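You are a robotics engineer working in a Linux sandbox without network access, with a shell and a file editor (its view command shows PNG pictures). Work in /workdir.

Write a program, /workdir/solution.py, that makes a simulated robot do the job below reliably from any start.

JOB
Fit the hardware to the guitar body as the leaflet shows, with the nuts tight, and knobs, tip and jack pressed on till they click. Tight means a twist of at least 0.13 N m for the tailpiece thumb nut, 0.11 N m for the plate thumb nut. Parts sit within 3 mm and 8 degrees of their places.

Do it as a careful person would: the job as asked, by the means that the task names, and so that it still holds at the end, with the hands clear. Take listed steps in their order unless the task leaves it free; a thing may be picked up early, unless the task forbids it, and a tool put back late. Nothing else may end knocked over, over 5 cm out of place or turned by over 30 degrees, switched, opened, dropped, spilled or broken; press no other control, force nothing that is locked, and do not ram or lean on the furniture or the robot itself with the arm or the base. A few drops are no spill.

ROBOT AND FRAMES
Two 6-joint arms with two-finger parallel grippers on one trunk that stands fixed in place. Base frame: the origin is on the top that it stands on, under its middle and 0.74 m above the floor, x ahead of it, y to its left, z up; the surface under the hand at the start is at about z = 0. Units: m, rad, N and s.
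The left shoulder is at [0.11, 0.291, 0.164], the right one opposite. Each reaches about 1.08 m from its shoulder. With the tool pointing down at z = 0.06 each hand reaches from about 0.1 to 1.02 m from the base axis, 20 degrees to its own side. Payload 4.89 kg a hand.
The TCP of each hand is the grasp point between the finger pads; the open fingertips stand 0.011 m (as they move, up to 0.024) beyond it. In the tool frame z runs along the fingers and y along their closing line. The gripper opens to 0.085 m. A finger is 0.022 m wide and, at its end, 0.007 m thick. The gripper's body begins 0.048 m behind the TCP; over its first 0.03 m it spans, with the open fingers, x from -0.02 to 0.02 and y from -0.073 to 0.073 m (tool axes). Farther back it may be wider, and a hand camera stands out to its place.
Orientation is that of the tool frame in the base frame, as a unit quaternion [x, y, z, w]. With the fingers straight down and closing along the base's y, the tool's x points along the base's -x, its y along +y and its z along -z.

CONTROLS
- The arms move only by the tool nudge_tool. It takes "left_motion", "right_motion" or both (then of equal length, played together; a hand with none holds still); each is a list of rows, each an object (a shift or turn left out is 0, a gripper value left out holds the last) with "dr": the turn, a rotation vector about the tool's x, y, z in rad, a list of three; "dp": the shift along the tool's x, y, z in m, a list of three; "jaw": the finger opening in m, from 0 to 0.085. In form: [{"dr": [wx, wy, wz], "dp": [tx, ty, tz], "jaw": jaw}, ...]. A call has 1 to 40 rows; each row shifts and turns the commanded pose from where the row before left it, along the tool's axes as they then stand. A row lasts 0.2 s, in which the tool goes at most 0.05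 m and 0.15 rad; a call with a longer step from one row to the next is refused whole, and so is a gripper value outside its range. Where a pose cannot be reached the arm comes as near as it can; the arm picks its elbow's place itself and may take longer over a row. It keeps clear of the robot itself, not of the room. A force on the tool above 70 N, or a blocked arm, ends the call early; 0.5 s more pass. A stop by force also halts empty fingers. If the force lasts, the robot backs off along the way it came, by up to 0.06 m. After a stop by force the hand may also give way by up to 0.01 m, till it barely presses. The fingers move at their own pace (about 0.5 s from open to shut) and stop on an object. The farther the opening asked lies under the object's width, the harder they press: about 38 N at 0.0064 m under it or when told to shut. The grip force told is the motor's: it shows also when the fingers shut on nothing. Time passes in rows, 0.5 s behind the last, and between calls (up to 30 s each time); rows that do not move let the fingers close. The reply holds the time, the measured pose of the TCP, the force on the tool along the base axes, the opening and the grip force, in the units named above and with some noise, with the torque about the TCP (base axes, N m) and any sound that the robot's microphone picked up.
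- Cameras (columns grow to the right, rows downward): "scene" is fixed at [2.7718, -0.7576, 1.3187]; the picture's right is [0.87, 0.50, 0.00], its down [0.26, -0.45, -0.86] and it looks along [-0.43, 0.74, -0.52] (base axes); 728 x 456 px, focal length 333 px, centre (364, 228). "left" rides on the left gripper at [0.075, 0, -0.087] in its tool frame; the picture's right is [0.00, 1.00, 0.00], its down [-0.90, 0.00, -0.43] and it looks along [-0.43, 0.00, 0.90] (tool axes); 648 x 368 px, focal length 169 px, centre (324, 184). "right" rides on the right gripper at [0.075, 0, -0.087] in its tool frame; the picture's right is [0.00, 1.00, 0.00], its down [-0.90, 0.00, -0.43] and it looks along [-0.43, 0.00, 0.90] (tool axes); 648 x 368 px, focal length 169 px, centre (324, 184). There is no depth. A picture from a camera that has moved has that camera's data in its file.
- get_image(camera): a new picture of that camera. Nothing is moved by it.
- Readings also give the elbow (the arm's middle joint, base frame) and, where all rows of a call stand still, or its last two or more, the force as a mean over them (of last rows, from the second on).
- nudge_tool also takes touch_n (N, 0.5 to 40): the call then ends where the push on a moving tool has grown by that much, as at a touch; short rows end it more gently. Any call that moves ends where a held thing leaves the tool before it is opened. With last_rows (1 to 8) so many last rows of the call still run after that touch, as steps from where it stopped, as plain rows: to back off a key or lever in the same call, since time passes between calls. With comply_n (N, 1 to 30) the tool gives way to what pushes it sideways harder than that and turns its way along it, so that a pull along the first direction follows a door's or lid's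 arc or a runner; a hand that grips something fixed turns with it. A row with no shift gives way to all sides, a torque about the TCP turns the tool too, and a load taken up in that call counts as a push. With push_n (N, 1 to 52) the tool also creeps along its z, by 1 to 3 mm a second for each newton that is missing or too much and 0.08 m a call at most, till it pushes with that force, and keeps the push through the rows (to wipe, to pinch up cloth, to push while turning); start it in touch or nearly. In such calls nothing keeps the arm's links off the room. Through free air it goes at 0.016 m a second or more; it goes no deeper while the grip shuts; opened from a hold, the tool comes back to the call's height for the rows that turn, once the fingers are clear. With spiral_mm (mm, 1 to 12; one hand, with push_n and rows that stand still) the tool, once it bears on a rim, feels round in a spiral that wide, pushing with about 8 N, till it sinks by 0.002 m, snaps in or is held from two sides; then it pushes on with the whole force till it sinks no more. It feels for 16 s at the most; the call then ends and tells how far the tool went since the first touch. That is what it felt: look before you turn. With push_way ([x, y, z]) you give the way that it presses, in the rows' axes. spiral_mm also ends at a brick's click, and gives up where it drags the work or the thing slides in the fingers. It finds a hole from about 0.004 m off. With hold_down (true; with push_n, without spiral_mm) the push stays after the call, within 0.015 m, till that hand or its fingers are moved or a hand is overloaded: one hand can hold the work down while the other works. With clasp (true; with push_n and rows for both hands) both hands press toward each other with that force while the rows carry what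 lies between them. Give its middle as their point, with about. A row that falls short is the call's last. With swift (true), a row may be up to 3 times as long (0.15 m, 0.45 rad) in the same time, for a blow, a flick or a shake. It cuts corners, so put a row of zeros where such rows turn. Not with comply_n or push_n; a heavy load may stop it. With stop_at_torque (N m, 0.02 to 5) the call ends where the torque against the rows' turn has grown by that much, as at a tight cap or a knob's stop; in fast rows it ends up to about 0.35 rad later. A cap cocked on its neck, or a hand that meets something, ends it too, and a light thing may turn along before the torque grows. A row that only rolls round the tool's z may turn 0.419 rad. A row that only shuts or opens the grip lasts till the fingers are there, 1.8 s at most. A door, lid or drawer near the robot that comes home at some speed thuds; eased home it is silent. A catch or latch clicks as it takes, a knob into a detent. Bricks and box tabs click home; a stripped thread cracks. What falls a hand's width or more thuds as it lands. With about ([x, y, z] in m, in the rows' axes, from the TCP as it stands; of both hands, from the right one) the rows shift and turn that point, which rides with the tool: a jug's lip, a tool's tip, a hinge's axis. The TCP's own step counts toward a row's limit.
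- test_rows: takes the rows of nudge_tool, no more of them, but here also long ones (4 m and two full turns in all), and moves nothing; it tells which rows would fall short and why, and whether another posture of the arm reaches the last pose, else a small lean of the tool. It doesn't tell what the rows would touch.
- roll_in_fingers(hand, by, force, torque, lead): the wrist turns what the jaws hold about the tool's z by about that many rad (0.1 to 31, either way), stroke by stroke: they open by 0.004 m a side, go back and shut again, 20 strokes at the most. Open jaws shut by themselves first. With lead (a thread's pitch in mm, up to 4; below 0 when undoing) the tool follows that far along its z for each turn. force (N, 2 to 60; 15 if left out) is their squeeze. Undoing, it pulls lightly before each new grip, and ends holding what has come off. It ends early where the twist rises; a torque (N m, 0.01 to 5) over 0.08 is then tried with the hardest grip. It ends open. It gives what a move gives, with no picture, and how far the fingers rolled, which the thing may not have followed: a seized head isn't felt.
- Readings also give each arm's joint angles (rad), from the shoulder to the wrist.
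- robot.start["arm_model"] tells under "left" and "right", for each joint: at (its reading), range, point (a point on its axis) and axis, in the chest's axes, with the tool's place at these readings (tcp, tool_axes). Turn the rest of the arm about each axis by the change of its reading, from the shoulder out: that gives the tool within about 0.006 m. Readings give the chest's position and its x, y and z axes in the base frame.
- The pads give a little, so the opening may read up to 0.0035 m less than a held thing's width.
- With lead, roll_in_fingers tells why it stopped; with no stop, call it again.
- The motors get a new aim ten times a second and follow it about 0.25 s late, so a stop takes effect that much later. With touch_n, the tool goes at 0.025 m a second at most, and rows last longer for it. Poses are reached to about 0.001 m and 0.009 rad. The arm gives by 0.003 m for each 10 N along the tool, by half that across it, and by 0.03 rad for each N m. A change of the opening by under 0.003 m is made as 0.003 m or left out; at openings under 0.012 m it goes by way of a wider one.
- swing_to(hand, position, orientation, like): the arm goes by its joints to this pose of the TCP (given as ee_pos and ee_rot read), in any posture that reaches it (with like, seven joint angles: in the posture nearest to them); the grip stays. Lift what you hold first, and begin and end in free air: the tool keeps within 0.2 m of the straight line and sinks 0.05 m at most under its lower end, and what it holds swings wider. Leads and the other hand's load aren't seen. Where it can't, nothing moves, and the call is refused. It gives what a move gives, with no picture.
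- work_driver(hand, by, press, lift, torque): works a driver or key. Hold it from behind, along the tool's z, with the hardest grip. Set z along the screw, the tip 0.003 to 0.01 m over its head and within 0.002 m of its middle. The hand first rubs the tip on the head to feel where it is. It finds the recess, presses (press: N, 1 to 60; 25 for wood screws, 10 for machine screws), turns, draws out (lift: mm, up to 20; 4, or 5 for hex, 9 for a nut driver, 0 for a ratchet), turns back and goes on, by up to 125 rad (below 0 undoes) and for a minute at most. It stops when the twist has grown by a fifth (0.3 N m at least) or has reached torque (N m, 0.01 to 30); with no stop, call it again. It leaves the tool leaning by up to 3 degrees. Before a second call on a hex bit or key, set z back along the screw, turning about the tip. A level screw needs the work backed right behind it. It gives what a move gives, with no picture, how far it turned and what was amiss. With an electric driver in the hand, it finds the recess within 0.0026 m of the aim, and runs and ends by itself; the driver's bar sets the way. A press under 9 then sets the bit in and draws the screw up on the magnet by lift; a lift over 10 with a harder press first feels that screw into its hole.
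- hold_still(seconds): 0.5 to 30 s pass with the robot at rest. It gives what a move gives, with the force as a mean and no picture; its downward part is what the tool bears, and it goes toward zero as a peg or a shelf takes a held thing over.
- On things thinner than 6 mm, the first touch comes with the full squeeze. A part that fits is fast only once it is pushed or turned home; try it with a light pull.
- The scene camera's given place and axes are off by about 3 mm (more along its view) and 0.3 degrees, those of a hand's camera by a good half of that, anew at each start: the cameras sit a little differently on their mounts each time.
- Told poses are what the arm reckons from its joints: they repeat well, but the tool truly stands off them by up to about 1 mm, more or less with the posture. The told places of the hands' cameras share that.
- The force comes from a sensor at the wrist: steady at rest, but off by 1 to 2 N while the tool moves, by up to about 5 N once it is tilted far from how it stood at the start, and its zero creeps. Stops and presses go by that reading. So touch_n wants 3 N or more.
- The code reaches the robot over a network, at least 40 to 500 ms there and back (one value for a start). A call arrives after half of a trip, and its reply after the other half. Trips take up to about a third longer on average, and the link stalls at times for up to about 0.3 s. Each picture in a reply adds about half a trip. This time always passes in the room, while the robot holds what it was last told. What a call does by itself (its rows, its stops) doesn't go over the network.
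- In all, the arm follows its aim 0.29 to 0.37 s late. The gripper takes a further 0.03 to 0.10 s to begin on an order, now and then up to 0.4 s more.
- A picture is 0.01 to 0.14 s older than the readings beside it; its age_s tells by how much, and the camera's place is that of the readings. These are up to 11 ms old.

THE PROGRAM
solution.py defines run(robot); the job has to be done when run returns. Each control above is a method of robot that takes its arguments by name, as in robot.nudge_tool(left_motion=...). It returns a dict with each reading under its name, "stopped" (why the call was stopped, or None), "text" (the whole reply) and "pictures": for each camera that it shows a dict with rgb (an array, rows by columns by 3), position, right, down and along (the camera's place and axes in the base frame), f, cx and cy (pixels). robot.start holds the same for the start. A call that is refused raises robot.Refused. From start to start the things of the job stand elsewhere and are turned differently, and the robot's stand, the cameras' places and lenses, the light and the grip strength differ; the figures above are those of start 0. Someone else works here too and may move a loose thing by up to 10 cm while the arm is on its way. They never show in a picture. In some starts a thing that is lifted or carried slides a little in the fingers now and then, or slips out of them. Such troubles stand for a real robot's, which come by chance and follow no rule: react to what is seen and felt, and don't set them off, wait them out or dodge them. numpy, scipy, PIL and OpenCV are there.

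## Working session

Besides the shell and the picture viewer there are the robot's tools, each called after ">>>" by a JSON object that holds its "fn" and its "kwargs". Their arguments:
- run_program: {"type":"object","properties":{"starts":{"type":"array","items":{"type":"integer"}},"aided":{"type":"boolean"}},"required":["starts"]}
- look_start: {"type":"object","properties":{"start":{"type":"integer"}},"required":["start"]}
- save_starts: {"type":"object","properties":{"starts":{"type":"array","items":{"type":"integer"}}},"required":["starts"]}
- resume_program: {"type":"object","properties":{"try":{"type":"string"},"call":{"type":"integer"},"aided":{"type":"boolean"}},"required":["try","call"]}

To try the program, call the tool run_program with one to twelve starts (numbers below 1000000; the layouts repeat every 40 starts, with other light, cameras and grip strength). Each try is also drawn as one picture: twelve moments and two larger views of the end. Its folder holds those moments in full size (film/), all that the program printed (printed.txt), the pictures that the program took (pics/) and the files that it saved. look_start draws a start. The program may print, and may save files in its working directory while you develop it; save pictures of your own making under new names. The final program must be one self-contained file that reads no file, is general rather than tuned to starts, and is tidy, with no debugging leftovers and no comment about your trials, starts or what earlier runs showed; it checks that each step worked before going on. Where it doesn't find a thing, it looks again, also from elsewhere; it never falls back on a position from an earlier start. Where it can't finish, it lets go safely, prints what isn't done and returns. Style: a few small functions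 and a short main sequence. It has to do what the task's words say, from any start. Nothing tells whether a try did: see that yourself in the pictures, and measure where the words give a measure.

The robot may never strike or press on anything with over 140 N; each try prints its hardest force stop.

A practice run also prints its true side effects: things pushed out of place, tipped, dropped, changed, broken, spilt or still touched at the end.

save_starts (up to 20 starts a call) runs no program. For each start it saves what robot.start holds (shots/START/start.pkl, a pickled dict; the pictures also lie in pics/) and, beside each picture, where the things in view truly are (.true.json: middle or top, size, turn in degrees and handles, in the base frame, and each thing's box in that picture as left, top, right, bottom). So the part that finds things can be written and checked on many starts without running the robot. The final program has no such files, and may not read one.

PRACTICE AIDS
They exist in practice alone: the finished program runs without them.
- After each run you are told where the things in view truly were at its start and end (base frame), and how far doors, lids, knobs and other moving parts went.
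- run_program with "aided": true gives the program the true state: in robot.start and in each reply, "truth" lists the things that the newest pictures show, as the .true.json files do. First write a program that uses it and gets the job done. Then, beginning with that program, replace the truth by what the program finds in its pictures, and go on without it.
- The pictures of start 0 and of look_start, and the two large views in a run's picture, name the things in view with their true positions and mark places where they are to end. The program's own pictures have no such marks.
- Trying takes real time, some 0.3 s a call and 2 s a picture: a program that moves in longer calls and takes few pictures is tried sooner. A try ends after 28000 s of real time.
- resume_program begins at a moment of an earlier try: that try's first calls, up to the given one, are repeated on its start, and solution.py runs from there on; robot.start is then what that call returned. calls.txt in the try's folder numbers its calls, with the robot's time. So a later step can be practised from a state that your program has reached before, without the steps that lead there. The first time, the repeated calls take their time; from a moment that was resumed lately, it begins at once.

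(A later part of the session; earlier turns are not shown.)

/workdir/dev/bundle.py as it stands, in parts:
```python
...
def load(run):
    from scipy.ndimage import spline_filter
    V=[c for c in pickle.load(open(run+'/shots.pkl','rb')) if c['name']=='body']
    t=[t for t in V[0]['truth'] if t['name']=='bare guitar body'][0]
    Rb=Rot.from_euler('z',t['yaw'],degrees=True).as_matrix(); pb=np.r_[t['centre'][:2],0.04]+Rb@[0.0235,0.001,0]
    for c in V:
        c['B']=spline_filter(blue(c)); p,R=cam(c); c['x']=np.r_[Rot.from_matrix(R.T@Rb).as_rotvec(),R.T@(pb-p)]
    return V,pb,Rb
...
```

>>> {"fn": "run_program", "kwargs": {"starts": [7,9,20], "aided": false}}

```text
start 7: the simulator could not run this start; take another

start 9: the simulator could not run this start; take another

start 20: the simulator could not run this start; take another
```

```bash
cd /workdir && cat src/b_arm.py; for s in 86 91; do echo $s; awk 'NR>1{d=$2-p; if(d>14) printf "%s:%s:%d(%s) ", $1,$2,d,substr($4,1,4)} {p=$2}' runs/036_start$s/calls.txt | head -c 1500; echo; done
```

```text
# ---------------------------------------------------------------- arms

UPPER_ARM, FOREARM, SHOULDER_Z, SIDE_STEP, WRIST, HAND = 0.425, 0.392, 0.164, 0.134, 0.1, 0.242
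CAMERA = np.array([0.075, 0, -0.087])
OPEN = 0.085


def finger_tips(opening):
    """How far the fingertips stand beyond the TCP."""
    return np.interp(opening, [0, 0.02, 0.035, 0.05, 0.06, 0.085], [0.024, 0.0242, 0.0233, 0.021, 0.0189, 0.011])


class Arm:
    def __init__(self, robot, side):
        self.robot, self.side = robot, side
        self.inward = -1 if side == 'left' else 1
        self.base = np.array([*robot.start['arm_model'][side]['point'][0][:2], SHOULDER_Z])
        self.mount, self.balance, self.zero, self.pace, self.fastened = Pose(), np.ones(3), 0.0, 1.0, False
        self.load = np.zeros((2, 4, 3))     # the corners at either end of the part that is held, in the tool frame
        self.take(robot.start)

    def take(self, reply, aim=None):
        """Notes the readings. The arm lands a little off its aim, so the aim is reckoned as a running mean. After a knock
        it goes more slowly."""
        def value(name):
            return np.array(reply[f'{self.side}_{name}'])
        self.pose = Pose(value('ee_pos') - self.zero * Z, Rotation.from_quat(value('ee_rot')).as_matrix())
        self.opening, self.joints = value('width'), value('joint angles')
        self.holding = value('grip_force') > 8 and self.opening > 0.8 * MM
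        self.stopped, self.time = reply['stopped'], reply['time']
        self.pace = 0.4 if 'passed its limit' in (self.stopped or '') else self.pace
        self.fastened |= 'snap' in reply['text'].partition('heard')[2]
        way = np.linalg.norm(aim.p - self.aim.p) if aim else 0
        self.arrived = aim and not self.stopped and np.linalg.norm(self.pose.p - aim.p) < 2.5 * MM + 0.015 * way
        self.trust = 1 - 1 / (1.05 + self.trust + (way / 0.06) ** 2) if self.arrived else 1
        aim = aim or self.pose
        self.aim = Pose(aim.p + self.trust * (self.pose.p - aim.p), rot(self.trust * rotvec(self.pose.R @ aim.R.T)) @ aim.R)

    def call(self, control, aim=None, **arguments):
        try:
            self.take(control(**arguments), aim)
        except self.robot.Refused as refusal:
            raise Trouble(f'a move was refused ({refusal})')

    def nudge(self, rows, aim=None, **options):
        self.call(self.robot.nudge_tool, aim, **{f'{self.side}_motion': rows}, **options)

    def look(self):
        return View(self.robot.get_image(camera=self.side)['pictures'][self.side], self.mount, self.balance, self.zero)

    def bearing(self, pose):
        """The direction in which the arm stretches out to a pose."""
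        x, y = (pose @ (-HAND * Z) - self.base)[:2]
        return np.arctan2(y, x) - self.inward * np.arcsin(min(SIDE_STEP / np.hypot(x, y), 1))

    def wrist_link(self, pose):
        """The direction of the link that carries the hand."""
        return unit(np.cross(pose.R[:, 2], rot(self.bearing(pose) * Z) @ Y))

    def wrist_turn(self, pose):
        x, y, _ = -self.wrist_link(pose) @ pose.R
        return np.arctan2(y, x)

    def balls(self, pose):
        """Centres and radii of balls that cover arm, hand and load at a pose; None if it is out of reach."""
        ahead = rot(self.bearing(pose) * Z) @ X
        aside = self.inward * np.cross(Z, ahead)
        head = pose @ (-HAND * Z)
        wrist = head - WRIST * self.wrist_link(pose) - SIDE_STEP * aside
        span = np.linalg.norm(wrist - self.base)
        if not 0.15 < span < UPPER_ARM + FOREARM - 0.015 or abs(self.wrist_turn(pose)) > 2.9:
            return None
        rise = (np.arctan2((wrist - self.base)[2], (wrist - self.base) @ ahead)
                + np.arccos((span ** 2 + UPPER_ARM ** 2 - FOREARM ** 2) / (2 * span * UPPER_ARM)))
        elbow = self.base + UPPER_ARM * (np.cos(rise) * ahead + np.sin(rise) * Z)
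        links = [(self.base, self.base + 0.158 * aside, 0.06),
                 (self.base + SIDE_STEP * aside, elbow + SIDE_STEP * aside, 0.054),
                 (elbow, wrist, 0.045),
                 (wrist, wrist + SIDE_STEP * aside, 0.045),
                 (head, pose @ (-0.11 * Z), 0.045),
                 (pose @ [0, -0.055, -0.065], pose @ [0, 0.055, -0.065], 0.022),
                 (pose @ (CAMERA - 0.02 * Y - 0.01 * Z), pose @ (CAMERA + 0.02 * Y - 0.01 * Z), 0.025),
                 (*pose @ (self.load.mean(axis=1) * self.holding), 0.025 * self.holding)]
        return np.vstack([np.linspace(a, b, 20) for a, b, _ in links]), np.repeat([r for _, _, r in links], 20)

    def path(self, start, goal, step):
        """Poses on the straight way to a goal; the wrist turns the way round that its stops allow."""
        (twist, lean), (end_twist, end_lean) = twist_and_lean(start.R @ DOWN), twist_and_lean(goal.R @ DOWN)
        spin = self.wrist_turn(goal) - self.wrist_turn(start) + wrap(self.bearing(goal) - self.bearing(start))
        spin += wrap(end_twist - twist - spin)
        count = int(max(np.linalg.norm(goal.p - start.p) / step, (abs(spin) + np.linalg.norm(end_lean - lean)) / 0.14))
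        return [Pose(start.p + t * (goal.p - start.p),
                     rot(lean + t * (end_lean - lean)) @ rot((twist + t * spin) * Z) @ DOWN)
                for t in np.linspace(0, 1, count + 2)[1:]]

    def dip(self, goal):
        """How far under the TCP the load hangs, at the most, on the way to a goal."""
        return self.holding * max(-(self.load @ pose.R[2]).min() for pose in [self.pose] + self.path(self.pose, goal, 1))

    def follow(self, goals, jaw=None, step=0.045, **options):
        poses = [self.aim]
        for goal in goals:
            poses += self.path(poses[-1], goal, step * self.pace)
        rows = [{'dp': (a.inv() @ b.p).tolist(), 'dr': rotvec(a.R.T @ b.R).tolist()} for a, b in zip(poses, poses[1:])]
        if jaw is not None:
            rows[0]['jaw'] = float(min(jaw, OPEN))
        for first in range(0, len(rows), 40):
            self.nudge(rows[first:first + 40], poses[:first + 41][-1], **options)
            if self.stopped:
                break

    def go(self, *goals, **options):
        carrying = self.holding and options.get('jaw') is None
        self.follow(goals, **options)
        if not self.arrived and not self.stopped:
            self.follow(goals[-1:], **options)
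        if carrying and not self.holding:
            raise Trouble('a part slipped from the fingers', Pose(self.pose.p, self.pose.R @ DOWN))
        if not self.arrived:
            raise Trouble(f'the {self.side} arm did not get there ({self.stopped or "out of reach"})')

    def settle(self, goal):
        """Bobs up and down till the tool stands squarely over a goal."""
        self.go(goal, step=0.015)
        for slack in (0.25, 0.25, 0.25, 0.3, 0.3, 0.35, 0.35, 0.4):
            if np.linalg.norm((self.pose.p - goal.p)[:2]) < slack * MM:
                break
            self.go(goal + 4 * MM * Z, goal)

    def touch(self, goal, beyond, way=-Z, force=5):
        """Goes straight on along a way, till a little beyond a goal or till something is felt. Returns how far short
        of the goal it ended."""
        self.follow([self.aim + ((goal.p - self.aim.p) @ way + beyond) * way], step=1.2 * MM, touch_n=force)
        return (goal.p - self.pose.p) @ way

    def push(self, force, rows, **options):
        self.nudge([{}] * rows, push_n=force, **options)

    def rise(self, height=0.04):
        """Straight up in one row, which also takes back what is left of a push."""
        self.nudge([{'dp': (height * self.pose.R[2]).tolist()}])

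    def jaw(self, opening):
        self.nudge([{'jaw': float(np.clip(opening, 0, OPEN))}], self.aim)

    def elbow_up(self):
        """Swings an arm that stands bent over backwards into the usual posture."""
        if abs(wrap(self.inward * self.joints[0] - self.bearing(self.pose))) < 0.3:
            return
        self.go(pointing_down(self.base + [0.026, -0.22 * self.inward, 0.26]))
        for ahead, out, up in ((0.36, 0, 0.26), (0.3, 0, 0.3), (0.25, -0.05, 0.3), (0.36, 0.05, 0.3), (0.36, 0.2, 0.24)):
            goal = pointing_down(self.base + [ahead, -out * self.inward, up])
            like = [self.inward * self.bearing(goal), -0.3, 0, 1.7, 1.4, np.pi / 2, -self.inward * self.wrist_turn(goal)]
            with suppress(Trouble):
                return self.call(self.robot.swing_to, hand=self.side, position=goal.p.tolist(), like=like,
                                 orientation=Rotation.from_matrix(goal.R).as_quat().tolist())
        raise Trouble(f'the {self.side} arm could not be unfolded')
86
572:1561.2:62(roll) 574:1630.5:68(roll) 576:1652.6:21(roll) 620:1829.0:61(roll) 622:1899.5:69(roll) 624:1922.7:22(roll) 753:2351.2:60(roll) 755:2411.3:59(roll) 757:2443.6:31(roll) 805:2634.8:61(roll) 807:2705.1:69(roll) 809:2728.3:22(roll) 
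91
452:1024.6:61(roll) 454:1085.6:60(roll) 456:1118.4:31(roll) 496:1248.0:61(roll) 498:1308.4:59(roll) 500:1343.6:34(roll) 719:1852.2:62(roll) 721:1913.8:60(roll) 723:1946.7:32(roll) 763:2089.9:61(roll) 765:2151.2:60(roll) 767:2184.3:32(roll) 
```

```bash
cd /workdir && for s in 86 88; do echo $s; awk 'NR>1{d=$2-p; if(d>7.5 && $4 ~ /nudge/) printf "%s:%d:%.0f ", $1,$2,d} {p=$2}' runs/036_start$s/calls.txt | head -c 2500; echo; done; head -3 runs/036_start86/calls.txt; cat runs/036_start86/pics/$(ls runs/036_start86/pics | grep json | sort -n | sed -n 40p) | head -c 700
```

```text
86
63:138:13 67:149:9 80:189:8 103:251:12 107:261:8 147:362:8 219:540:8 258:635:9 263:655:9 271:677:8 272:686:9 277:709:9 288:738:9 307:785:9 311:802:9 337:857:9 348:887:9 355:907:9 359:923:9 373:960:9 380:986:9 387:1007:9 391:1022:9 419:1103:9 433:1139:9 440:1158:9 448:1184:8 456:1205:8 464:1226:11 468:1238:10 488:1275:9 492:1286:10 517:1358:9 531:1400:9 545:1436:9 565:1480:9 569:1492:9 585:1670:9 599:1710:9 613:1749:9 617:1762:9 633:1942:9 640:1963:9 647:1982:9 662:2026:9 668:2043:9 675:2062:9 686:2092:10 689:2106:9 701:2139:8 708:2160:9 712:2177:9 726:2213:9 740:2251:9 746:2270:9 750:2284:9 766:2464:9 780:2500:9 792:2534:9 798:2552:9 802:2567:9 818:2749:9 832:2785:9 846:2829:9 852:2848:9 861:2874:9 875:2911:9 889:2957:9 895:2977:9 903:3002:9 917:3038:9 932:3084:9 938:3104:9 947:3131:9 961:3167:9 983:3219:9 989:3238:9 997:3263:9 1003:3282:9 1009:3301:9 1015:3318:9 1019:3335:9 1025:3354:9 1029:3370:9 1035:3388:9 1043:3418:8 
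88
75:170:14 79:185:14 118:289:12 122:300:9 161:401:8 208:516:8 501:1421:9 
1 1.5 s nudge_tool
2 4.5 s nudge_tool
3 6.2 s nudge_tool
{"position": [0.5439, 0.1705, 0.2129], "right": [0.0275, 0.9996, -0.0051], "down": [0.9025, -0.0226, 0.43], "along": [0.4298, -0.0166, -0.9028], "f": 168.7, "cx": 324.0, "cy": 184.0, "age_s": 0.044}
```

```bash
cd /workdir && cat src/g_hold.py
```

```text
# ---------------------------------------------------------------- handling a part

class Grip(Pose):
    """A tool pose at which the fingers reach down by depth from a point of a frame, on either side of a width.

    They still hold if they stop short by spare, which leaves them at least the depth least.
    """

    def __init__(self, frame, top, depth, width, lean=0.0, least=3.5 * MM):
        pose = frame @ Pose(top - depth * Z, rot(-lean * Y) @ DOWN) @ Pose(-finger_tips(width) * Z)
        super().__init__(pose.p, pose.R)
        self.width, self.spare = width, max(depth - least, 1.5 * MM)

    def fingers(self, gap):
        """Points on the ends and the backs of fingers that come down with this gap on either side."""
        section = mm((1, 0), (4, 0), (7, 0)).tolist() + (mm((5, 0), (8.5, 0), (16, 25), (28, 43)) + [gap, 0]).tolist()
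        return self @ [[[x, side * (self.width / 2 + out), finger_tips(self.width) - up]
                        for x in np.linspace(-0.012, 0.012, 7) for side in (-1, 1)] for out, up in section]


def plain_grip(part, frame):
    return Grip(frame, part.top * Z, part.depth, part.size[1])


def footing(part, pose):
    """Frames that lie square with a part, with z up and x along it. A plate that leans much is taken by its upper edge."""
    if not part.round:
        turns = [pose.R @ rot(quarter * np.pi / 2 * X) for quarter in range(4)]
        turn, yaws = turns[np.argmax([R[2, 2] + 0.35 * (part is PLATE) * (i % 2) for i, R in enumerate(turns)])], (0, 180)
    elif not part.rolls(pose.R):
        turn, yaws = np.eye(3), (0, 20, -20, 45, -45, 70, -70, 90)
    else:
        across = unit(np.cross(Z, pose.R[:, 2]))
        turn, yaws = np.column_stack([pose.R[:, 2], across, np.cross(pose.R[:, 2], across)]), (0, 180, 90, -90)
    return [Pose(pose.p, turn @ rot(np.radians(yaw) * Z)) for yaw in yaws]


def blocked(bench, points):
    """How deep some points lie in the body or its fitted parts."""
    return max(0, (bench.ground(points) - points[..., 2]).max())


def hindrance(bench, grip):
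    """Below 1 for a grip that only looks crowded; more if it is blocked, or has failed before."""
    alike = [miss.p for miss in bench.misses if isinstance(miss, Grip) and abs(miss.R[:, 1] @ grip.R[:, 1]) > 0.9]
    blocking = min(int(2 * blocked(bench, grip.fingers(2.5 * MM)) / grip.spare), 5)
    return 2 * near(grip.p, alike, 5 * MM) + blocking + 0.99 * bench.clutter(grip.fingers(3.5 * MM)[1:5]).mean()


def relaying(bench, arm, part, pose):
    """Pairs of tool poses that take a part and lay it on a stage, those that turn it towards upright first.

    A round part is taken with the hand leaning a little and put down with the hand almost level. A long one is taken
    by its upper edge and put down on its lower edge, past the point at which it topples.
    """
    stage = TAIL_STAGE if arm is bench.left and not near(pose.p, [bench.body @ TAIL_STAGE.p], 0.04) else NECK_STAGE
    either_way, turning, plain = part.symmetric and part not in NUTS, [], []
    for frame in footing(part, pose):
        held = frame.inv() @ pose
        corners, up = held @ part.corners, held.R[:, 2]
        high, (length, width, height) = corners.max(axis=0), np.ptp(corners, axis=0)
        top, least = high - [length / 2, width / 2, 0], height / 2 + 2 * MM if part.rolls(pose.R) else 3.5 * MM
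        offsets = np.array([0, -1, 1]) * max(0.36 * length, 8 * MM)

        def laid(grip, place, turn):
            return [grip, bench.body @ place @ Pose(-(corners @ turn[2]).min() * Z, turn) @ frame.inv() @ grip]

        spans = [(0, width)] + [(side * 0.0215, 0.007) for side in (-1, 1) if part is RING and up[2] > 0.7]
        for x, (y, span) in product(offsets, spans):
            grip = Grip(frame, top + [x, y, 0], part.depth if up[2] > 0.9 else min(height - 2 * MM, 0.02), span, 0, least)
            plain.append(laid(grip, stage, rot((stage is TAIL_STAGE and not part.round) * -np.pi / 2 * Z)))
        if arm is bench.right or up[2] > 0.7:
            continue
        if not part.round:
            turns = [rot(np.radians(55) * Y) @ rot(side * np.pi / 2 * Z) for side in (-1, 1)]
            depth = (4 if height < 0.02 else 7) * MM
            edge = corners[corners[:, 2] > high[2] - 0.8 * depth, 1]
            for x in offsets:
                grip = Grip(frame, [x, (edge.min() + edge.max()) / 2, high[2]], depth, np.ptp(edge))
                turning += [laid(grip, TAIL_STAGE, turn) for turn in turns if turn[2] @ up > -0.7 or either_way]
        elif abs(up[1]) < 0.7 and (up[0] < 0.7 or either_way):
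            grip = Grip(frame, high - [12 * MM, width / 2, 0], height - 4 * MM, width, np.radians(15), least)
            turning += [laid(grip, TAIL_STAGE, rot(yaw * Z) @ rot(np.pi / 2 * Y)) for yaw in np.radians([-10, -25, -40])]
    options = (sorted(turning, key=lambda poses: abs(arm.wrist_turn(poses[1])) > 1.6)
               + sorted(plain, key=lambda poses: max(abs(arm.wrist_turn(p)) for p in poses) > 2))
    return sorted(options, key=lambda poses: hindrance(bench, poses[0]) // 0.12)


def close_on(bench, arm, grip):
    """Feels down round a part and closes the fingers on it."""
    gap = min((7 * MM if grip.width > 0.03 else 5 * MM, 2.5 * MM), key=lambda gap: blocked(bench, grip.fingers(gap)) // MM)
    bench.travel(arm, grip @ Pose(-(0.028 + blocked(bench, grip.fingers(gap))) * Z), jaw=grip.width + 2 * gap)
    if arm.touch(grip, 0, way=grip.R[:, 2]) < grip.spare:
        if arm.stopped:
            arm.go(arm.aim + 1.3 * MM * Z)
        arm.jaw(grip.width - 9 * MM)
    if not arm.holding or not -3.5 * MM < arm.opening - grip.width < 1.8 * MM:
        give_up(bench, arm, grip, 'the fingers did not close on a part')


def give_up(bench, arm, grip, why):
    bench.misses.append(grip)
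    release(arm)
    raise Trouble(why)


def pick_up(bench, arm, grip, part, pose):
    """Lifts a part, unless it is stuck. Returns the tool's pose as it took hold."""
    close_on(bench, arm, grip)
    box = np.reshape(list(product(*zip(part.corners.min(axis=0), part.corners.max(axis=0)))), (2, 4, 3))
    taken, arm.load = arm.pose, grip.inv() @ pose @ box
    arm.follow([arm.aim + 0.016 * Z], step=4 * MM, touch_n=12)
    if arm.stopped and arm.holding:
        arm.go(taken)
    if arm.pose.p[2] < taken.p[2] + 5 * MM or not arm.holding:
        give_up(bench, arm, grip, 'a part did not come up with the fingers')
    bench.emptied.append(pose.p)
    bench.misses = [miss for miss in bench.misses if not near(miss.p, [pose.p], 0.05)]
    bench.left.fastened = False
    return taken


def release(arm):
    if arm.holding:
        arm.jaw(arm.opening + 0.008)
    arm.rise()


def put_down(bench, arm, goal):
    """Lowers a part till it touches, and lets it go; from a hand that leans sideways it is left to topple."""
    bench.travel(arm, goal + 0.025 * Z)
    arm.touch(goal, 0.05)
    if abs(goal.R[2, 1]) > 0.7:
        arm.go(arm.aim + 1.2 * MM * Z, jaw=arm.opening + 3.5 * MM)
        arm.go(arm.aim + unit(goal.R[:, 2] * [-1, -1, 0]) * 0.03, step=3 * MM, jaw=arm.opening)
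    release(arm)


def relay(bench, part, pose):
    """Moves a part to a stage, upright or nearer to upright than it was. Returns where it should lie now."""
    arm = arm_for(bench, pose.p)
    take, put = bench.choose(arm, relaying(bench, arm, part, pose))
    pick_up(bench, arm, take, part, pose)
    put_down(bench, arm, put)
    pose = put @ take.inv() @ pose
    return pose.at_height(BODY_TOP + part.under(pose.R))


def hemmed_in(bench, part, pose):
    """Whether grasps keep failing at a part's place, or none is free."""
    best, _ = relaying(bench, arm_for(bench, pose.p), part, pose)[0]
    return misses_at(bench, part, pose) % 3 == 2 or hindrance(bench, best) >= 2 and misses_at(bench, part, pose) % 3 == 0


def drag(bench, part, pose):
    """Presses shut fingertips on a part and draws it to where there is more room. Returns where it should lie now."""
    arm, frame, foot = arm_for(bench, pose.p), footing(part, pose)[0], part.foot(pose)
    half = abs(frame.inv() @ pose @ part.corners).max(axis=0)[:2]
    area, margin = (frame @ grid(0, *half + more, 3 * MM) for more in (-MM, 12 * MM))

    def crowded(points):
        ground = bench.ground(points)
        return np.maximum(bench.clutter(points), ((ground > foot + 3 * MM) | (ground < foot - 0.025)).ravel()).mean()

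    shifts = [way * rot(angle * Z) @ X for way in (0.012, 0.025, 0.045) for angle in frame.yaw + np.arange(12) * np.pi / 6]
    costs = [crowded(area + shift / 2) + crowded(area + shift) + crowded(margin + shift) + 2 * np.linalg.norm(shift)
             for shift in shifts]
    options = []
    for piece, turn, x, y in product(part.pieces, (0, np.pi / 2), mm(0, -8, 8), mm(0, -4, 4)):
        corners = pose @ piece
        top = [*corners.mean(axis=0)[:2], corners[:, 2].max()]
        tips = Grip(level(top, wrap(2 * (frame.yaw + turn)) / 2), np.array([x, y, 0]), 0, 0)
        ends = tips.fingers(0)
        own = hindrance(bench, tips) + 5 * np.hypot(x, y)
        options += [(own + cost + 300 * blocked(bench, np.linspace(ends, ends + shift, 4)), [tips, tips + shift])
                    for shift, cost in zip(shifts, costs)]
    tips, end = bench.choose(arm, [poses for _, poses in sorted(options, key=lambda option: option[0])[:40]])
    bench.travel(arm, tips + 0.025 * Z, jaw=0)
    if abs(arm.touch(tips, 0.008)) < 0.007:
        arm.follow([arm.aim + (end.p - tips.p)], step=2 * MM, push_n=4)
    arm.rise(0.048)
    return pose + (arm.pose.p - tips.p) * [1, 1, 0]


def shove_body(bench, point):
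    """Slides the body three centimetres away from a point, with shut fingers that push on its tail or in its neck pocket.
    Returns whether they got there."""
    wall = bench.body @ (TAIL_WALL if (bench.body.inv() @ point)[0] > 0 else POCKET_WALL)
    arm, out, tips = bench.left, wall.R[:, 0], wall.p + finger_tips(0) * Z
    options = [[pointing_down(tips + way * out, yaw) for way in (0.016, -0.019)] for yaw in both_ways(wall.yaw)]
    begin, end = bench.choose(arm, options)
    bench.travel(arm, begin + 0.025 * Z, jaw=0)
    bench.shoved = arm.touch(begin, 0) < 4 * MM
    if bench.shoved:
        arm.touch(end, 0, way=-out, force=35)
        arm.go(arm.aim + 3 * MM * out)
        bench.overview = []
    arm.rise(0.048)
    bench.track_body()
    return bench.shoved


def make_room(bench, part, pose):
    """Draws a part that is hemmed in aside, or slides the body away from it, which is done once at most.
    Returns where the part should lie now."""
    place = bench.body.inv() @ pose.p
    gap = np.linalg.norm((bench.outline.points - place)[:, :2], axis=1).min() - part.size[1] / 2
    beside = bench.ground(pose.p) == 0 and gap < 0.02 and abs(place[1]) < 0.14
    bench.misses.append(pose)
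    return pose if beside and not bench.shoved and shove_body(bench, pose.p) else drag(bench, part, pose)


def let_go(bench):
    """Lays down whatever a hand still holds, and returns its place."""
    for arm, stage in ((bench.left, TAIL_STAGE @ level(0 * Z, -np.pi / 2)), (bench.right, NECK_STAGE)):
        if arm.holding:
            arm.rise()
            if arm is bench.left:
                bench.track_body()
            place = bench.body @ stage
            put_down(bench, arm, pointing_down(place.p + 0.045 * Z, place.yaw))
            return place + 0.01 * Z
```

```bash
cd /workdir && awk 'NR>=150 && NR<=275{printf "%s:%s%s ", $1,$2,($4=="get_image"?"*":($4=="nudge_tool"?"":"("$4")"))}' runs/036_start86/calls.txt; echo; ls runs/036_start86/pics | grep png | sort -n | awk -F_ '$1>150 && $1<300' | tr '\n' ' '; ls runs/036_start86/film
```

```text
150:369.9 151:374.4 152:377.8 153:378.0* 154:381.5 155:386.6 156:386.8* 157:389.2 158:389.4* 159:394.2 160:397.6 161:397.9* 162:401.4 163:401.6* 164:404.9 165:410.0 166:410.2* 167:414.0 168:414.2* 169:415.9 170:416.1* 171:423.6 172:429.1 173:430.4 174:432.2 175:435.3 176:440.8 177:442.0 178:443.0 179:448.5 180:451.9 181:452.1* 182:453.7 183:453.9* 184:458.9 185:459.1* 186:462.6 187:468.6 188:469.6 189:471.4 190:473.2 191:476.7 192:476.9* 193:478.4 194:481.3 195:486.3 196:487.5 197:488.5 198:489.9 199:490.2* 200:491.5 201:497.3 202:498.3 203:500.0 204:505.4 205:506.4 206:509.7 207:509.9* 208:513.4 209:518.5 210:518.7* 211:525.6 212:525.8* 213:527.3 214:527.5* 215:530.4 216:530.6* 217:532.1 218:532.3* 219:540.6 220:546.3 221:547.5 222:549.3 223:552.3 224:557.8 225:559.0 226:560.0 227:565.2 228:568.7 229:568.9* 230:570.6 231:570.8* 232:575.6 233:575.8* 234:579.4 235:585.2 236:586.2 237:588.1 238:589.9 239:593.3 240:593.5*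 241:595.0 242:596.3 243:599.2 244:601.9 245:603.1 246:604.1 247:605.8 248:606.0* 249:607.7 250:613.4 251:614.4 252:616.2 253:619.2 254:620.2 255:623.0 256:623.2* 257:626.1 258:635.0 259:640.0 260:642.4 261:643.4 262:646.2 263:655.0 264:660.1 265:662.5 266:663.5 267:667.0 268:667.1* 269:669.4 270:669.7* 271:677.7 272:686.6 273:691.2 274:693.0 275:696.0 
151_left.png 158_left.png 166_left.png 171_left.png 175_right.png 177_right.png 179_right.png 187_left.png 191_right.png 193_right.png 196_left.png 198_left.png 202_right.png 204_right.png 206_right.png 219_left.png 221_left.png 223_left.png 231_left.png 238_left.png 247_left.png 250_right.png 252_right.png 254_right.png 256_right.png 259_right.png 271_left.png 273_left.png 275_left.png 282_left.png 291_left.png 299_left.png 00_0s.png
01_55s.png
02_158s.png
03_251s.png
04_505s.png
05_790s.png
06_1085s.png
07_1342s.png
08_1926s.png
09_2411s.png
10_3167s.png
11_3432s.png
```

```bash
cd /workdir && python3 - <<'EOF'
import glob,cv2,numpy as np
calls=[l.split() for l in open('runs/036_start86/calls.txt')]
gi=[int(c[0]) for c in calls if c[3]=='get_image']
fs=sorted(glob.glob('runs/036_start86/pics/*.png'),key=lambda f:int(f.split('/')[-1].split('_')[0]))
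print(len(gi),len(fs),fs[:4])
fs=fs[len(fs)-len(gi):]
m=dict(zip(gi,fs))
t=[]
for c in (229,233,240,248,256,268):
    im=cv2.imread(m[c]); cv2.putText(im,str(c),(4,18),0,.7,(0,255,255),2); t.append(im)
cv2.imwrite('pics/m.png',np.vstack([np.hstack(t[:2]),np.hstack(t[2:4]),np.hstack(t[4:])]))
EOF
grep -n "def feel" -A22 src/e_bench.py
```

```text
229 232 ['runs/036_start86/pics/000_scene.png', 'runs/036_start86/pics/000_left.png', 'runs/036_start86/pics/000_right.png', 'runs/036_start86/pics/007_left.png']
146:    def feel(self, point, yaw, forces=()):
147-        """Touches down on a point with shut fingers, and presses with each of the forces till a snap is heard.
148-        Returns how much higher it lay than was thought."""
149-        arm = self.left
150-        goal, = self.choose(arm, [[pointing_down(point + finger_tips(0) * Z, a)] for a in both_ways(yaw)])
151-        self.travel(arm, goal + 0.025 * Z, jaw=0)
152-        arm.touch(goal, 4 * MM)
153-        for force in forces:
154-            if not arm.fastened:
155-                arm.push(force, 8)
156-        height = arm.pose.p[2] - goal.p[2]
157-        arm.rise()
158-        return height
159-
160-    def calibrate(self):
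161-        """Works out the left arm's zero of height from a touch, and its camera's seat from views of the body."""
162-        arm = self.left
163-        for _ in range(3):
164-            arm.balance *= white_balance(self.find_body())
165-            off = self.feel(self.body @ TAIL_STAGE.p, 0)
166-            arm.zero += off * (abs(off) < 3.5 * MM)
167-            views = [self.view(arm, pointing_down(self.body @ mm(u, v, z), self.body.yaw + np.radians(turn)))
168-                     for u, v, z, turn in ((30, 10, 100, -90), (30, 30, 60, -180), (30, 40, 100, -45),
```

View /workdir/pics/m.png

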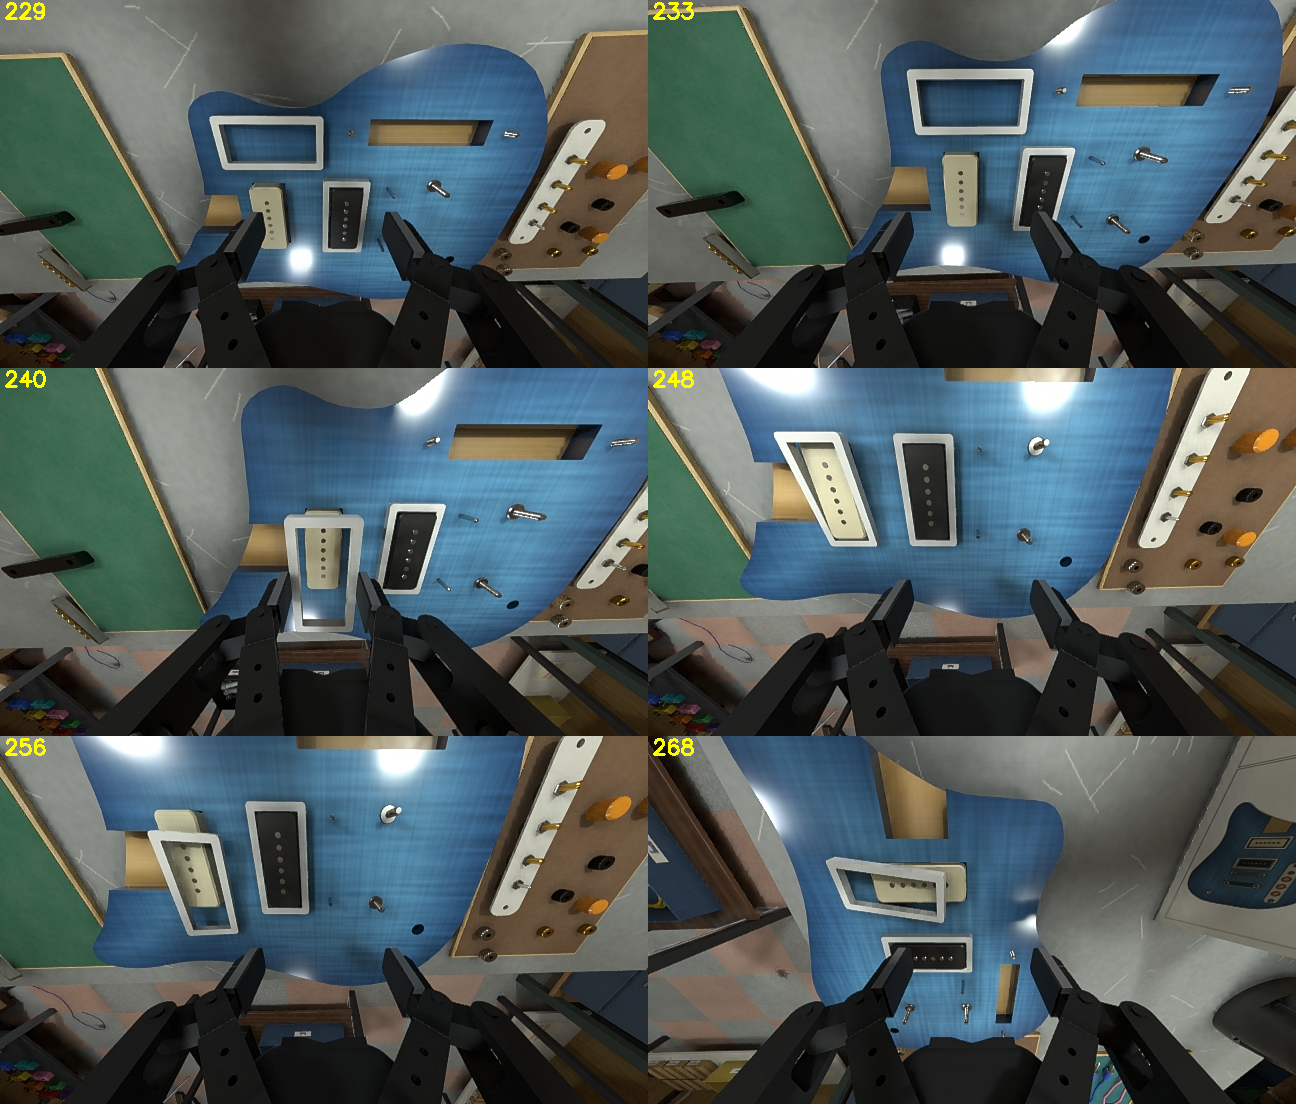

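```bash
cd /workdir && ls pics | head -50; cat src/d_parts.py | sed -n 1,200p
```

```text
end0.png
end1.png
end2.png
m.png
m2.png


# ---------------------------------------------------------------- the parts

BOARD_TOP = 0.009


def slab(length, width, radius, low, high, bevel=0):
    return np.vstack([rounded(length - 2 * inset, width - 2 * inset, radius - inset, z)
                      for inset, z in {(0, low), (0, high - bevel), (bevel, high)}])


def drum(diameter, low, high, bevel=0):
    return slab(diameter, diameter, diameter / 2, low, high, bevel)


class Part:
    """A kind of part. Its frame lies in its middle, with x along it and z up as it is fitted.

    pieces are convex; depth is how far the fingers reach down its sides; colour and spread are in the units of
    View.colours; marks are places (x, z) on its top or bottom that differ from the rest of it by about tint, and so
    tell which way round it lies, unless it is symmetric; gains tell what brightness, redness and yellowness count
    for in its edges.
    """

    def __init__(self, name, pieces, depth, colour, spread, marks, tint=(-0.3, 0, 0), gains=(100, 170, 170),
                 symmetric=False):
        self.name, self.pieces, self.depth, self.symmetric = name, pieces, depth * MM, symmetric
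        self.colour, self.spread, self.gains = np.float32([colour, spread, gains])
        self.marks, self.tint = np.insert(mm(*marks), 1, 0, axis=1), np.array(tint)
        self.corners = np.vstack(pieces)
        self.size, self.top = np.ptp(self.corners, axis=0), self.corners[:, 2].max()
        self.round = self.size[0] < 0.03
        self.cell = max(self.size[0] / 40, 1.25 * MM)

    def under(self, turn):
        """How far its lowest point lies under its middle."""
        return -(self.corners @ turn[2]).min()

    def foot(self, pose):
        return pose.p[2] - self.under(pose.R)

    def standing(self, pose, floor):
        """A pose set upright on a floor."""
        return level([*pose.p[:2], floor + self.under(np.eye(3))], pose.yaw)

    def rests(self):
        """The ways in which it can lie, each with the turns about the vertical that look different."""
        yaws = np.arange(0, np.pi, 3.6 * self.cell / self.size.max())
        if self.round:
            lying = [(rot(lean * Y), [*yaws, *yaws + np.pi]) for lean in [np.pi / 2] + [1.31] * (self is JACK)]
            rests = [(np.eye(3), [0]), *lying, (rot(np.pi * X), [0])]
        else:
            leans = [63, -63] if self is PLATE else [45, -45, 90, -90, 135, -135] if self.pieces is PICKUP else [90]
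            rests = [(rot(lean * X), yaws) for lean in np.radians([0, *leans, 180])]
        return rests[:-1] if self.symmetric else rests

    def rolls(self, turn):
        return self.round and abs(turn[2, 2]) < 0.7

    def askew(self, turn):
        """Whether it is a thick part that has no flat side up."""
        return self.rolls(turn) or self.pieces is PICKUP and abs(turn[2, 1:]).max() < 0.8

    def upper_side(self, turn):
        """The way in which the side that is up faces, in its own frame."""
        up = turn[2] * [self.rolls(turn), not self.round and self is not PLATE, 1]
        return unit(up if self.askew(turn) and not self.round else up * (abs(up) == abs(up).max()))

    def edges(self, turn, eye=None, pieces=None):
        """The edges that show best: the rim of the side that is up, or the silhouette if it lies askew."""
        over = 0.25 * self.upper_side(turn)
        eye, spacing, inverted = over if eye is None else eye, 1.3 * self.cell, over[2] < -0.24
        if self is JACK and inverted:
            return silhouette(self.pieces, eye, spacing) + silhouette(self.pieces[1:], over, spacing)
        if self is PLATE:
            pieces = self.pieces[:1]
        elif self.pieces is PICKUP and inverted:
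            pieces = self.pieces[1:]
        return silhouette(pieces or self.pieces, eye if self.askew(turn) else over, spacing)

    def face(self, turn):
        """Points on the side that is up, as it is turned. Only there its own colour shows: steep sides mirror the ground."""
        if self.rolls(turn):
            points = np.vstack([piece * [1, 1, 0.5] + piece[:, 2].mean() / 2 * Z for piece in self.pieces])
            return points[unit(points * [1, 1, 0]) @ turn[2] > 0.8] @ turn.T
        rim, up = self.edges(turn, pieces=self.pieces is PICKUP and PICKUP[:1]), self.upper_side(turn)
        inset = 8.5 * MM if self is PLATE and up[2] > 0 else min(2.5 * MM, self.size[1] / 6)
        return (rim.points - inset * np.cross(rim.ways, up)) @ turn.T

    def likeness(self, seen, turn):
        """How near some colours come to that of the side that is up. Both pickups are black underneath."""
        model = BLACK_PICKUP if self is CREAM_PICKUP and turn[2, 2] < -0.8 else self
        return np.float32(np.nan_to_num(1 / (1 + (((seen - model.colour) / model.spread) ** 4).sum(axis=-1))))


PICKUP = [slab(86, 35, 5, -9, 14, 1.5), slab(82, 31.5, 0.2, -14, -9)]      # the cover and its black base
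POLES = [(x, 14) for x in np.linspace(-23, 23, 6)]
FRAME = ([np.vstack([rounded(101, 7, 1, 4, y=21.5 * s), rounded(101, 5, 1, -4, y=22.5 * s)]) for s in (-1, 1)]
         + [np.vstack([rounded(7, 50, 1, 4, x=47 * s), rounded(5, 50, 1, -4, x=48 * s)]) for s in (-1, 1)])
STEEL = (-0.25, 0.05, 0.06), (0.9, 0.16, 0.22)
CREAM_PICKUP = Part('cream pickup', PICKUP, 10, (0.15, 0.05, 0.14), (0.7, 0.12, 0.12), POLES, (-0.15, 0, 0))
BLACK_PICKUP = Part('black pickup', PICKUP, 10, (-1.0, 0, 0), (0.9, 0.15, 0.15), POLES, (0.15, 0, 0))
RING = Part('pickup ring', FRAME, 6.5, (0.45, 0.02, -0.01), (0.5, 0.1, 0.1),
            [(-25, 4), (0, 4), (25, 4)], symmetric=True)
COLLAR = Part('bridge collar', [drum(15.2, -4, 4, 1.5)], 6.5, (-0.2, 0.23, 0.7), (0.9, 0.14, 0.35),
              [(0, 4)], symmetric=True)
TAILPIECE = Part('tailpiece', [slab(106, 18, 5, -6.5, 6.5, 0.7)], 11, (-1.15, -0.02, -0.02), (0.85, 0.15, 0.15),
                 [(-41, 6.5), (41, 6.5)], symmetric=True)
BRIDGE = Part('guitar bridge', [slab(92, 14, 3, -7, 3), slab(60, 7, 0.5, 3, 7)], 12, (-0.35, 0.08, 0.3),
              (0.9, 0.17, 0.45), [(x, 5.5) for x in np.linspace(-25, 25, 6)], (0, 0, 0.3))
TAIL_NUT = Part('tailpiece thumb nut', [drum(18.6, -5.5, 5.5, 1.3)], 7, *STEEL, [(0, 5.5)], symmetric=True)
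JACK = Part('barrel jack', [drum(20.7, 2, 10.5, 0.6), drum(13, -10, 2)], 8, *STEEL, [(0, 10.5)])
PLATE = Part('control plate', [slab(174, 34, 11, -4, -1.3, 0.9), slab(112, 22, 8, -15, -4)], 5.7, (0.1, 0.03, 0.01),
             (0.65, 0.1, 0.12), [(23, 0.1), (-9, 0.1), (48, -15)], [(-0.3, 0, 0), (-0.3, 0, 0), (0, 0.15, 0)])
PLATE_NUT = Part('plate thumb nut', [drum(16, -5, 5, 1.3)], 6.5, (-1.4, 0.02, -0.02), (0.85, 0.2, 0.2),
                 [(0, 5)], symmetric=True)
TIP = Part('switch tip', [drum(11.5, -8.2, 8.2, 2.5)], 12, (-0.7, 1.05, -0.02), (0.8, 0.5, 0.22), [(0, -8.2)])
KNOB = Part('guitar knob', [drum(20, -8.5, 8.5, 2.4)], 12, (-0.3, 0.46, 0.9), (0.7, 0.2, 0.45),
            [(0, -8.5)], gains=(130, 60, 60))
NUTS = TAIL_NUT, PLATE_NUT      # they look alike from both sides, but take the thread from one side only
LOOKALIKES = {CREAM_PICKUP: [BLACK_PICKUP], TAIL_NUT: [JACK, PLATE_NUT]}


def mosaic(part, turn, views, places):
    """The edges and the part's colour at some places, summed over the views, and their weight: steep views count most."""
    edges, like, total = 0, 0, 0
    for view in views:
        plan = view.plan(view.colours, places)
        weight = np.float32(unit(view.camera.p - places)[..., 2] ** 6 * np.isfinite(plan[..., 0]))
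        edges += weight * edge_field(plan * part.gains, 3)
        like, total = like + weight * part.likeness(plan, turn), total + weight
    return edges, like, total


def rate(outline, face, yaw, edges, like, cell, margin):
    """For each cell, how well edges run along each of the four sides of an outline, and how right the face's colour is."""
    facing = sides(outline, yaw)
    weights = np.complex64(facing / np.maximum(facing.sum(axis=1, keepdims=True), 1) * outward(outline).conj() ** 2)
    return np.vstack([np.tensordot(weights, stamp(edges, outline.points, cell, margin), 1).real,
                      stamp(like, face[::2], cell, margin).mean(axis=0, keepdims=True)])


def spot(part, views, centre, half, floors):
    """Scores and rough poses of what looks like the part round a centre, the best first.

    In a small field each view is held against the outline that it would show, in a wide one all against that from above.
    """
    groups = [([view], view.camera.p) for view in views] if max(half) < 0.05 else [(views, None)]
    cell, margin = part.cell, int(0.65 * np.linalg.norm(part.size) / part.cell)
    found = []
    for (rest, yaws), floor in product(part.rests(), floors):
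        middle = np.array([*centre[:2], floor + part.under(rest)])
        rim = (part.edges(rest).points @ rest[2]).mean() * Z
        places = grid(middle + rim, *np.add(half, margin * cell), cell)
        layers = [mosaic(part, rest, group, places) for group, _ in groups]
        total, scores = 0.05 + sum(layer[2] for layer in layers), []
        for yaw in yaws:
            turn, rates = rot(yaw * Z) @ rest, 0
            face = part.face(turn) - rim
            for (edges, like, _), (_, eye) in zip(layers, groups):
                eye = 0.25 * Z if eye is None else eye - middle
                outline = part.edges(turn, eye @ turn).moved(Pose(-rim, turn)).cast(eye - rim)
                rates = rates + rate(outline, cast(face, eye - rim), yaw, edges / total, like / total, cell, margin)
            scores.append(np.prod(np.maximum(rates[:4], 0.03), axis=0) ** 0.25 * rates[4])
        best, turn = np.max(scores, axis=0), np.argmax(scores, axis=0)
        found += [(best[i, j], Pose(places[i + margin, j + margin] - rim, rot(yaws[turn[i, j]] * Z) @ rest))
                  for i, j in np.argwhere((best > 0.1) & (best == cv2.dilate(best, np.ones((11, 11)))))]
    return sorted(found, key=lambda entry: -entry[0])


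def fit(part, views, pose, tilted=False):
    """Refines a rough pose, on the level or tilted. Returns a score, made of edges, colour and marks, and the pose."""
    turns, reaches = ((0.1, 0.1, 0), (3, 2, 2, 1.5)) if part.round else ((3 * part.size[1], 0.1, 0.1), (4, 3, 3, 2, 2, 1.5))
    play = (0.003, 0.003, 0.002 * tilted, *np.multiply(turns, tilted or np.round(abs(pose.R[2]))))
    fitted, share, _ = match(views, lambda view: view.colours * part.gains, lambda eye: part.edges(pose.R, eye),
                             pose, play, reaches, 6)
    face, like, marked = fitted @ (part.face(pose.R) @ pose.R), [], []
    slant, hidden = (-0.3, 0.2) if part is BRIDGE else (0.3, 0.5)     # its saddles stand out, and show from the side too
    for view in views:
        colours = view.plan(view.colours, face)
        like += [*part.likeness(colours[np.isfinite(colours[:, 0])], pose.R)]
        tints = view.plan(view.colours, fitted @ part.marks) - np.nanmedian(colours, axis=0)
        shown = unit(fitted.inv() @ view.camera.p)[2] * np.sign(part.marks[:, 2]) > slant
        marked += [*((tints * part.tint).sum(axis=1) / (part.tint ** 2).sum(axis=-1))[shown]]
    marked = np.maximum(np.nanmean(marked), 0) if np.isfinite(marked).any() else hidden
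    return np.nan_to_num(share ** 2 * np.mean(like) * (0.5 + marked / (1 + marked))), fitted


def tumble(part, views, pose):
    """Seeks a leaning pose near a rough one: varies it at random, round after round, and keeps the trials that fit best."""
    rim, face, up = part.edges(pose.R), part.face(pose.R)[::2] @ pose.R, part.upper_side(pose.R)
    facing = unit(sides(rim.moved(pose), pose.yaw) + 1e-9) ** 2
    spread = [0.8, 0.8, 0, 0.01, 0.01, 0.01] if part.round else [1, 0.4, 0.2, 0.02, 0.02, 0.02]
    likes, turns, places = [part.likeness(view.colours, pose.R) for view in views], pose.R[None], pose.p[None]
    for blur in np.linspace(2.5, 1, 6):
        fields = [edge_field(cv2.GaussianBlur(view.colours * part.gains, (0, 0), blur), 3) for view in views]
        for _ in range(4):
            parents, pivots = RANDOM.integers(len(places), size=500), RANDOM.choice(rim.points, 500)[..., None]
            steps = RANDOM.normal(0, spread, (500, 6)) * RANDOM.integers(2, size=(500, 6))
```

```bash
cd /workdir && python3 - <<'EOF'
import glob,cv2,json,numpy as np
# bridge close-ups: rectify the nearest late pictures at the saddle height, several averaged
import re
tiles=[]
for line in open('dev/ends/036.txt'):
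    st,rest=line.split(':',1)
    p,a=re.findall(r'guitar bridge middle (\[[^\]]*\]), turned (-?[\d.]+)',rest)[0]
    p=np.array(eval(p)); a=float(a); y=np.radians(a%180)
    u=np.array([np.cos(y),np.sin(y)]); v=np.array([-u[1],u[0]])
    fs=sorted(glob.glob(f'runs/036_start{st}/pics/*_left.json'),key=lambda f:int(f.split('/')[-1].split('_')[0]))
    best=[]
    for f in fs[-30:]:
        d=json.load(open(f)); C=np.array(d['position']); R=np.array([d['right'],d['down'],d['along']])
        U,V=np.meshgrid(np.arange(-16,16,.25),np.arange(-52,52,.25))
        P=np.dstack([p[0]+(U*u[0]+V*v[0])/1e3,p[1]+(U*u[1]+V*v[1])/1e3,np.full(U.shape,.065)])
        c=(P-C)@R.T; x=d['cx']+d['f']*c[...,0]/c[...,2]-.5; yy=d['cy']+d['f']*c[...,1]/c[...,2]-.5
        ok=(c[...,2]>0)&(x>0)&(x<648)&(yy>0)&(yy<200)
        e=C-p; best.append((ok.mean()**6*(e[2]/np.linalg.norm(e))**12/np.linalg.norm(e),f,x,yy))
    s,f,x,yy=max(best,key=lambda t:t[0])
    im=cv2.remap(cv2.imread(f[:-4]+'png'),x.astype('f4'),yy.astype('f4'),cv2.INTER_CUBIC)[::-1].copy()
    im=np.clip(im*1.5,0,255).astype('u1')
    cv2.putText(im,f'{st}:{a:.0f}',(4,18),0,.55,(0,255,255),2); tiles.append(im)
cv2.imwrite('pics/m.png',np.hstack(tiles))
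EOF
ls runs/036_start91/pics | sort -n | head -24 | grep png; grep -n "def slide_leaflet" -B30 -A32 src/e_bench.py
```

```text
000_left.png
000_right.png
000_scene.png
007_left.png
010_left.png
021_left.png
023_left.png
030_left.png
033_left.png
035_left.png
038_left.png
040_left.png
74-        if np.linalg.norm(arm.pose.p - REST[arm.side].p) > 0.02:
75-            self.travel(arm, REST[arm.side])
76-
77-    def view(self, arm, pose):
78-        self.travel(arm, pose, jaw=None if arm.holding else OPEN)
79-        return arm.look()
80-
81-    def choose(self, arm, options):
82-        """The first list of poses that the arm can take, with the leaflet slid out of its way."""
83-        places = [ASIDE] if arm is self.left else [self.leaflet, ASIDE + 0.1 * Y, ASIDE + 0.25 * Y]
84-        for place in places:
85-            if not arm.holding and any(all(can_reach(arm, pose, place) for pose in poses) for poses in options):
86-                self.slide_leaflet(place)
87-            for poses in options:
88-                if all(can_reach(arm, pose, self.leaflet) for pose in poses):
89-                    return poses
90-        raise Trouble(f'a place is out of reach of the {arm.side} arm')
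91-
92-    def find_leaflet(self):
93-        """Looks till the leaflet is seen from straight ahead."""
94-        y = self.leaflet.p[1] if self.leaflet else 0.22
95-        for other_y in (0.35, 0.1, 0.28, 0.16, 0.05):
96-            y = max(y, 0.06)
97-            seen = spot_leaflet(self.view(self.left, Pose([0.42, y, 0.4], rot(0.45 * Y) @ DOWN)))
98-            if seen and abs(seen.p[1] - y) < 0.08:
99-                self.leaflet, self.leaflet_home = seen, self.leaflet_home or seen
100-                return
101-            y = seen.p[1] if seen else other_y
102-        raise Trouble('the leaflet was not found')
103-
104:    def slide_leaflet(self, goal):
105-        arm, back = self.left, Pose(-0.07 * Z)
106-        for _ in range(6):
107-            if np.linalg.norm(self.leaflet.p - goal.p) < 0.02 and abs(self.leaflet.yaw - goal.yaw) < 0.1:
108-                return
109-            self.find_leaflet()
110-            grip, put = self.leaflet @ LEAFLET_GRIP, goal @ LEAFLET_GRIP
111-            arm.go(pointing_down(grip.p + [0.08, 0, 0.13], np.pi / 2), grip @ back, jaw=0.06)
112-            arm.go(grip, step=0.02)
113-            arm.jaw(0)
114-            if arm.holding:
115-                put = put + (arm.pose.p - grip.p)
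116-                arm.follow([arm.pose + 5 * MM * Z, put + 5 * MM * Z, put + 2 * MM * Z], step=0.016)
117-                self.leaflet = (arm.pose @ LEAFLET_GRIP.inv()).at_height(0)
118-            arm.jaw(0.06)
119-            arm.go(arm.pose @ back, pointing_down(arm.pose.p + [0.08, 0, 0.13], np.pi / 2))
120-            self.find_leaflet()
121-        raise Trouble('the leaflet could not be slid')
122-
123-    def find_body(self):
124-        for x, y in ((0.6, 0.24), (0.55, 0.36), (0.55, 0.12)):
125-            view = self.view(self.left, pointing_down([x, y, 0.36]))
126-            seen = spot_body(view, self.outline)
127-            if seen:
128-                self.body = seen
129-                return view
130-        raise Trouble('the guitar body was not found')
131-
132-    def match_body(self, view):
133-        return match([view], blueness, lambda eye: self.outline, self.body, SLIDE, (5, 3, 2, 2), 12)[:2]
134-
135-    def track_body(self):
136-        """Measures the body's pose anew: it gives a little under a push, and someone may move it."""
```

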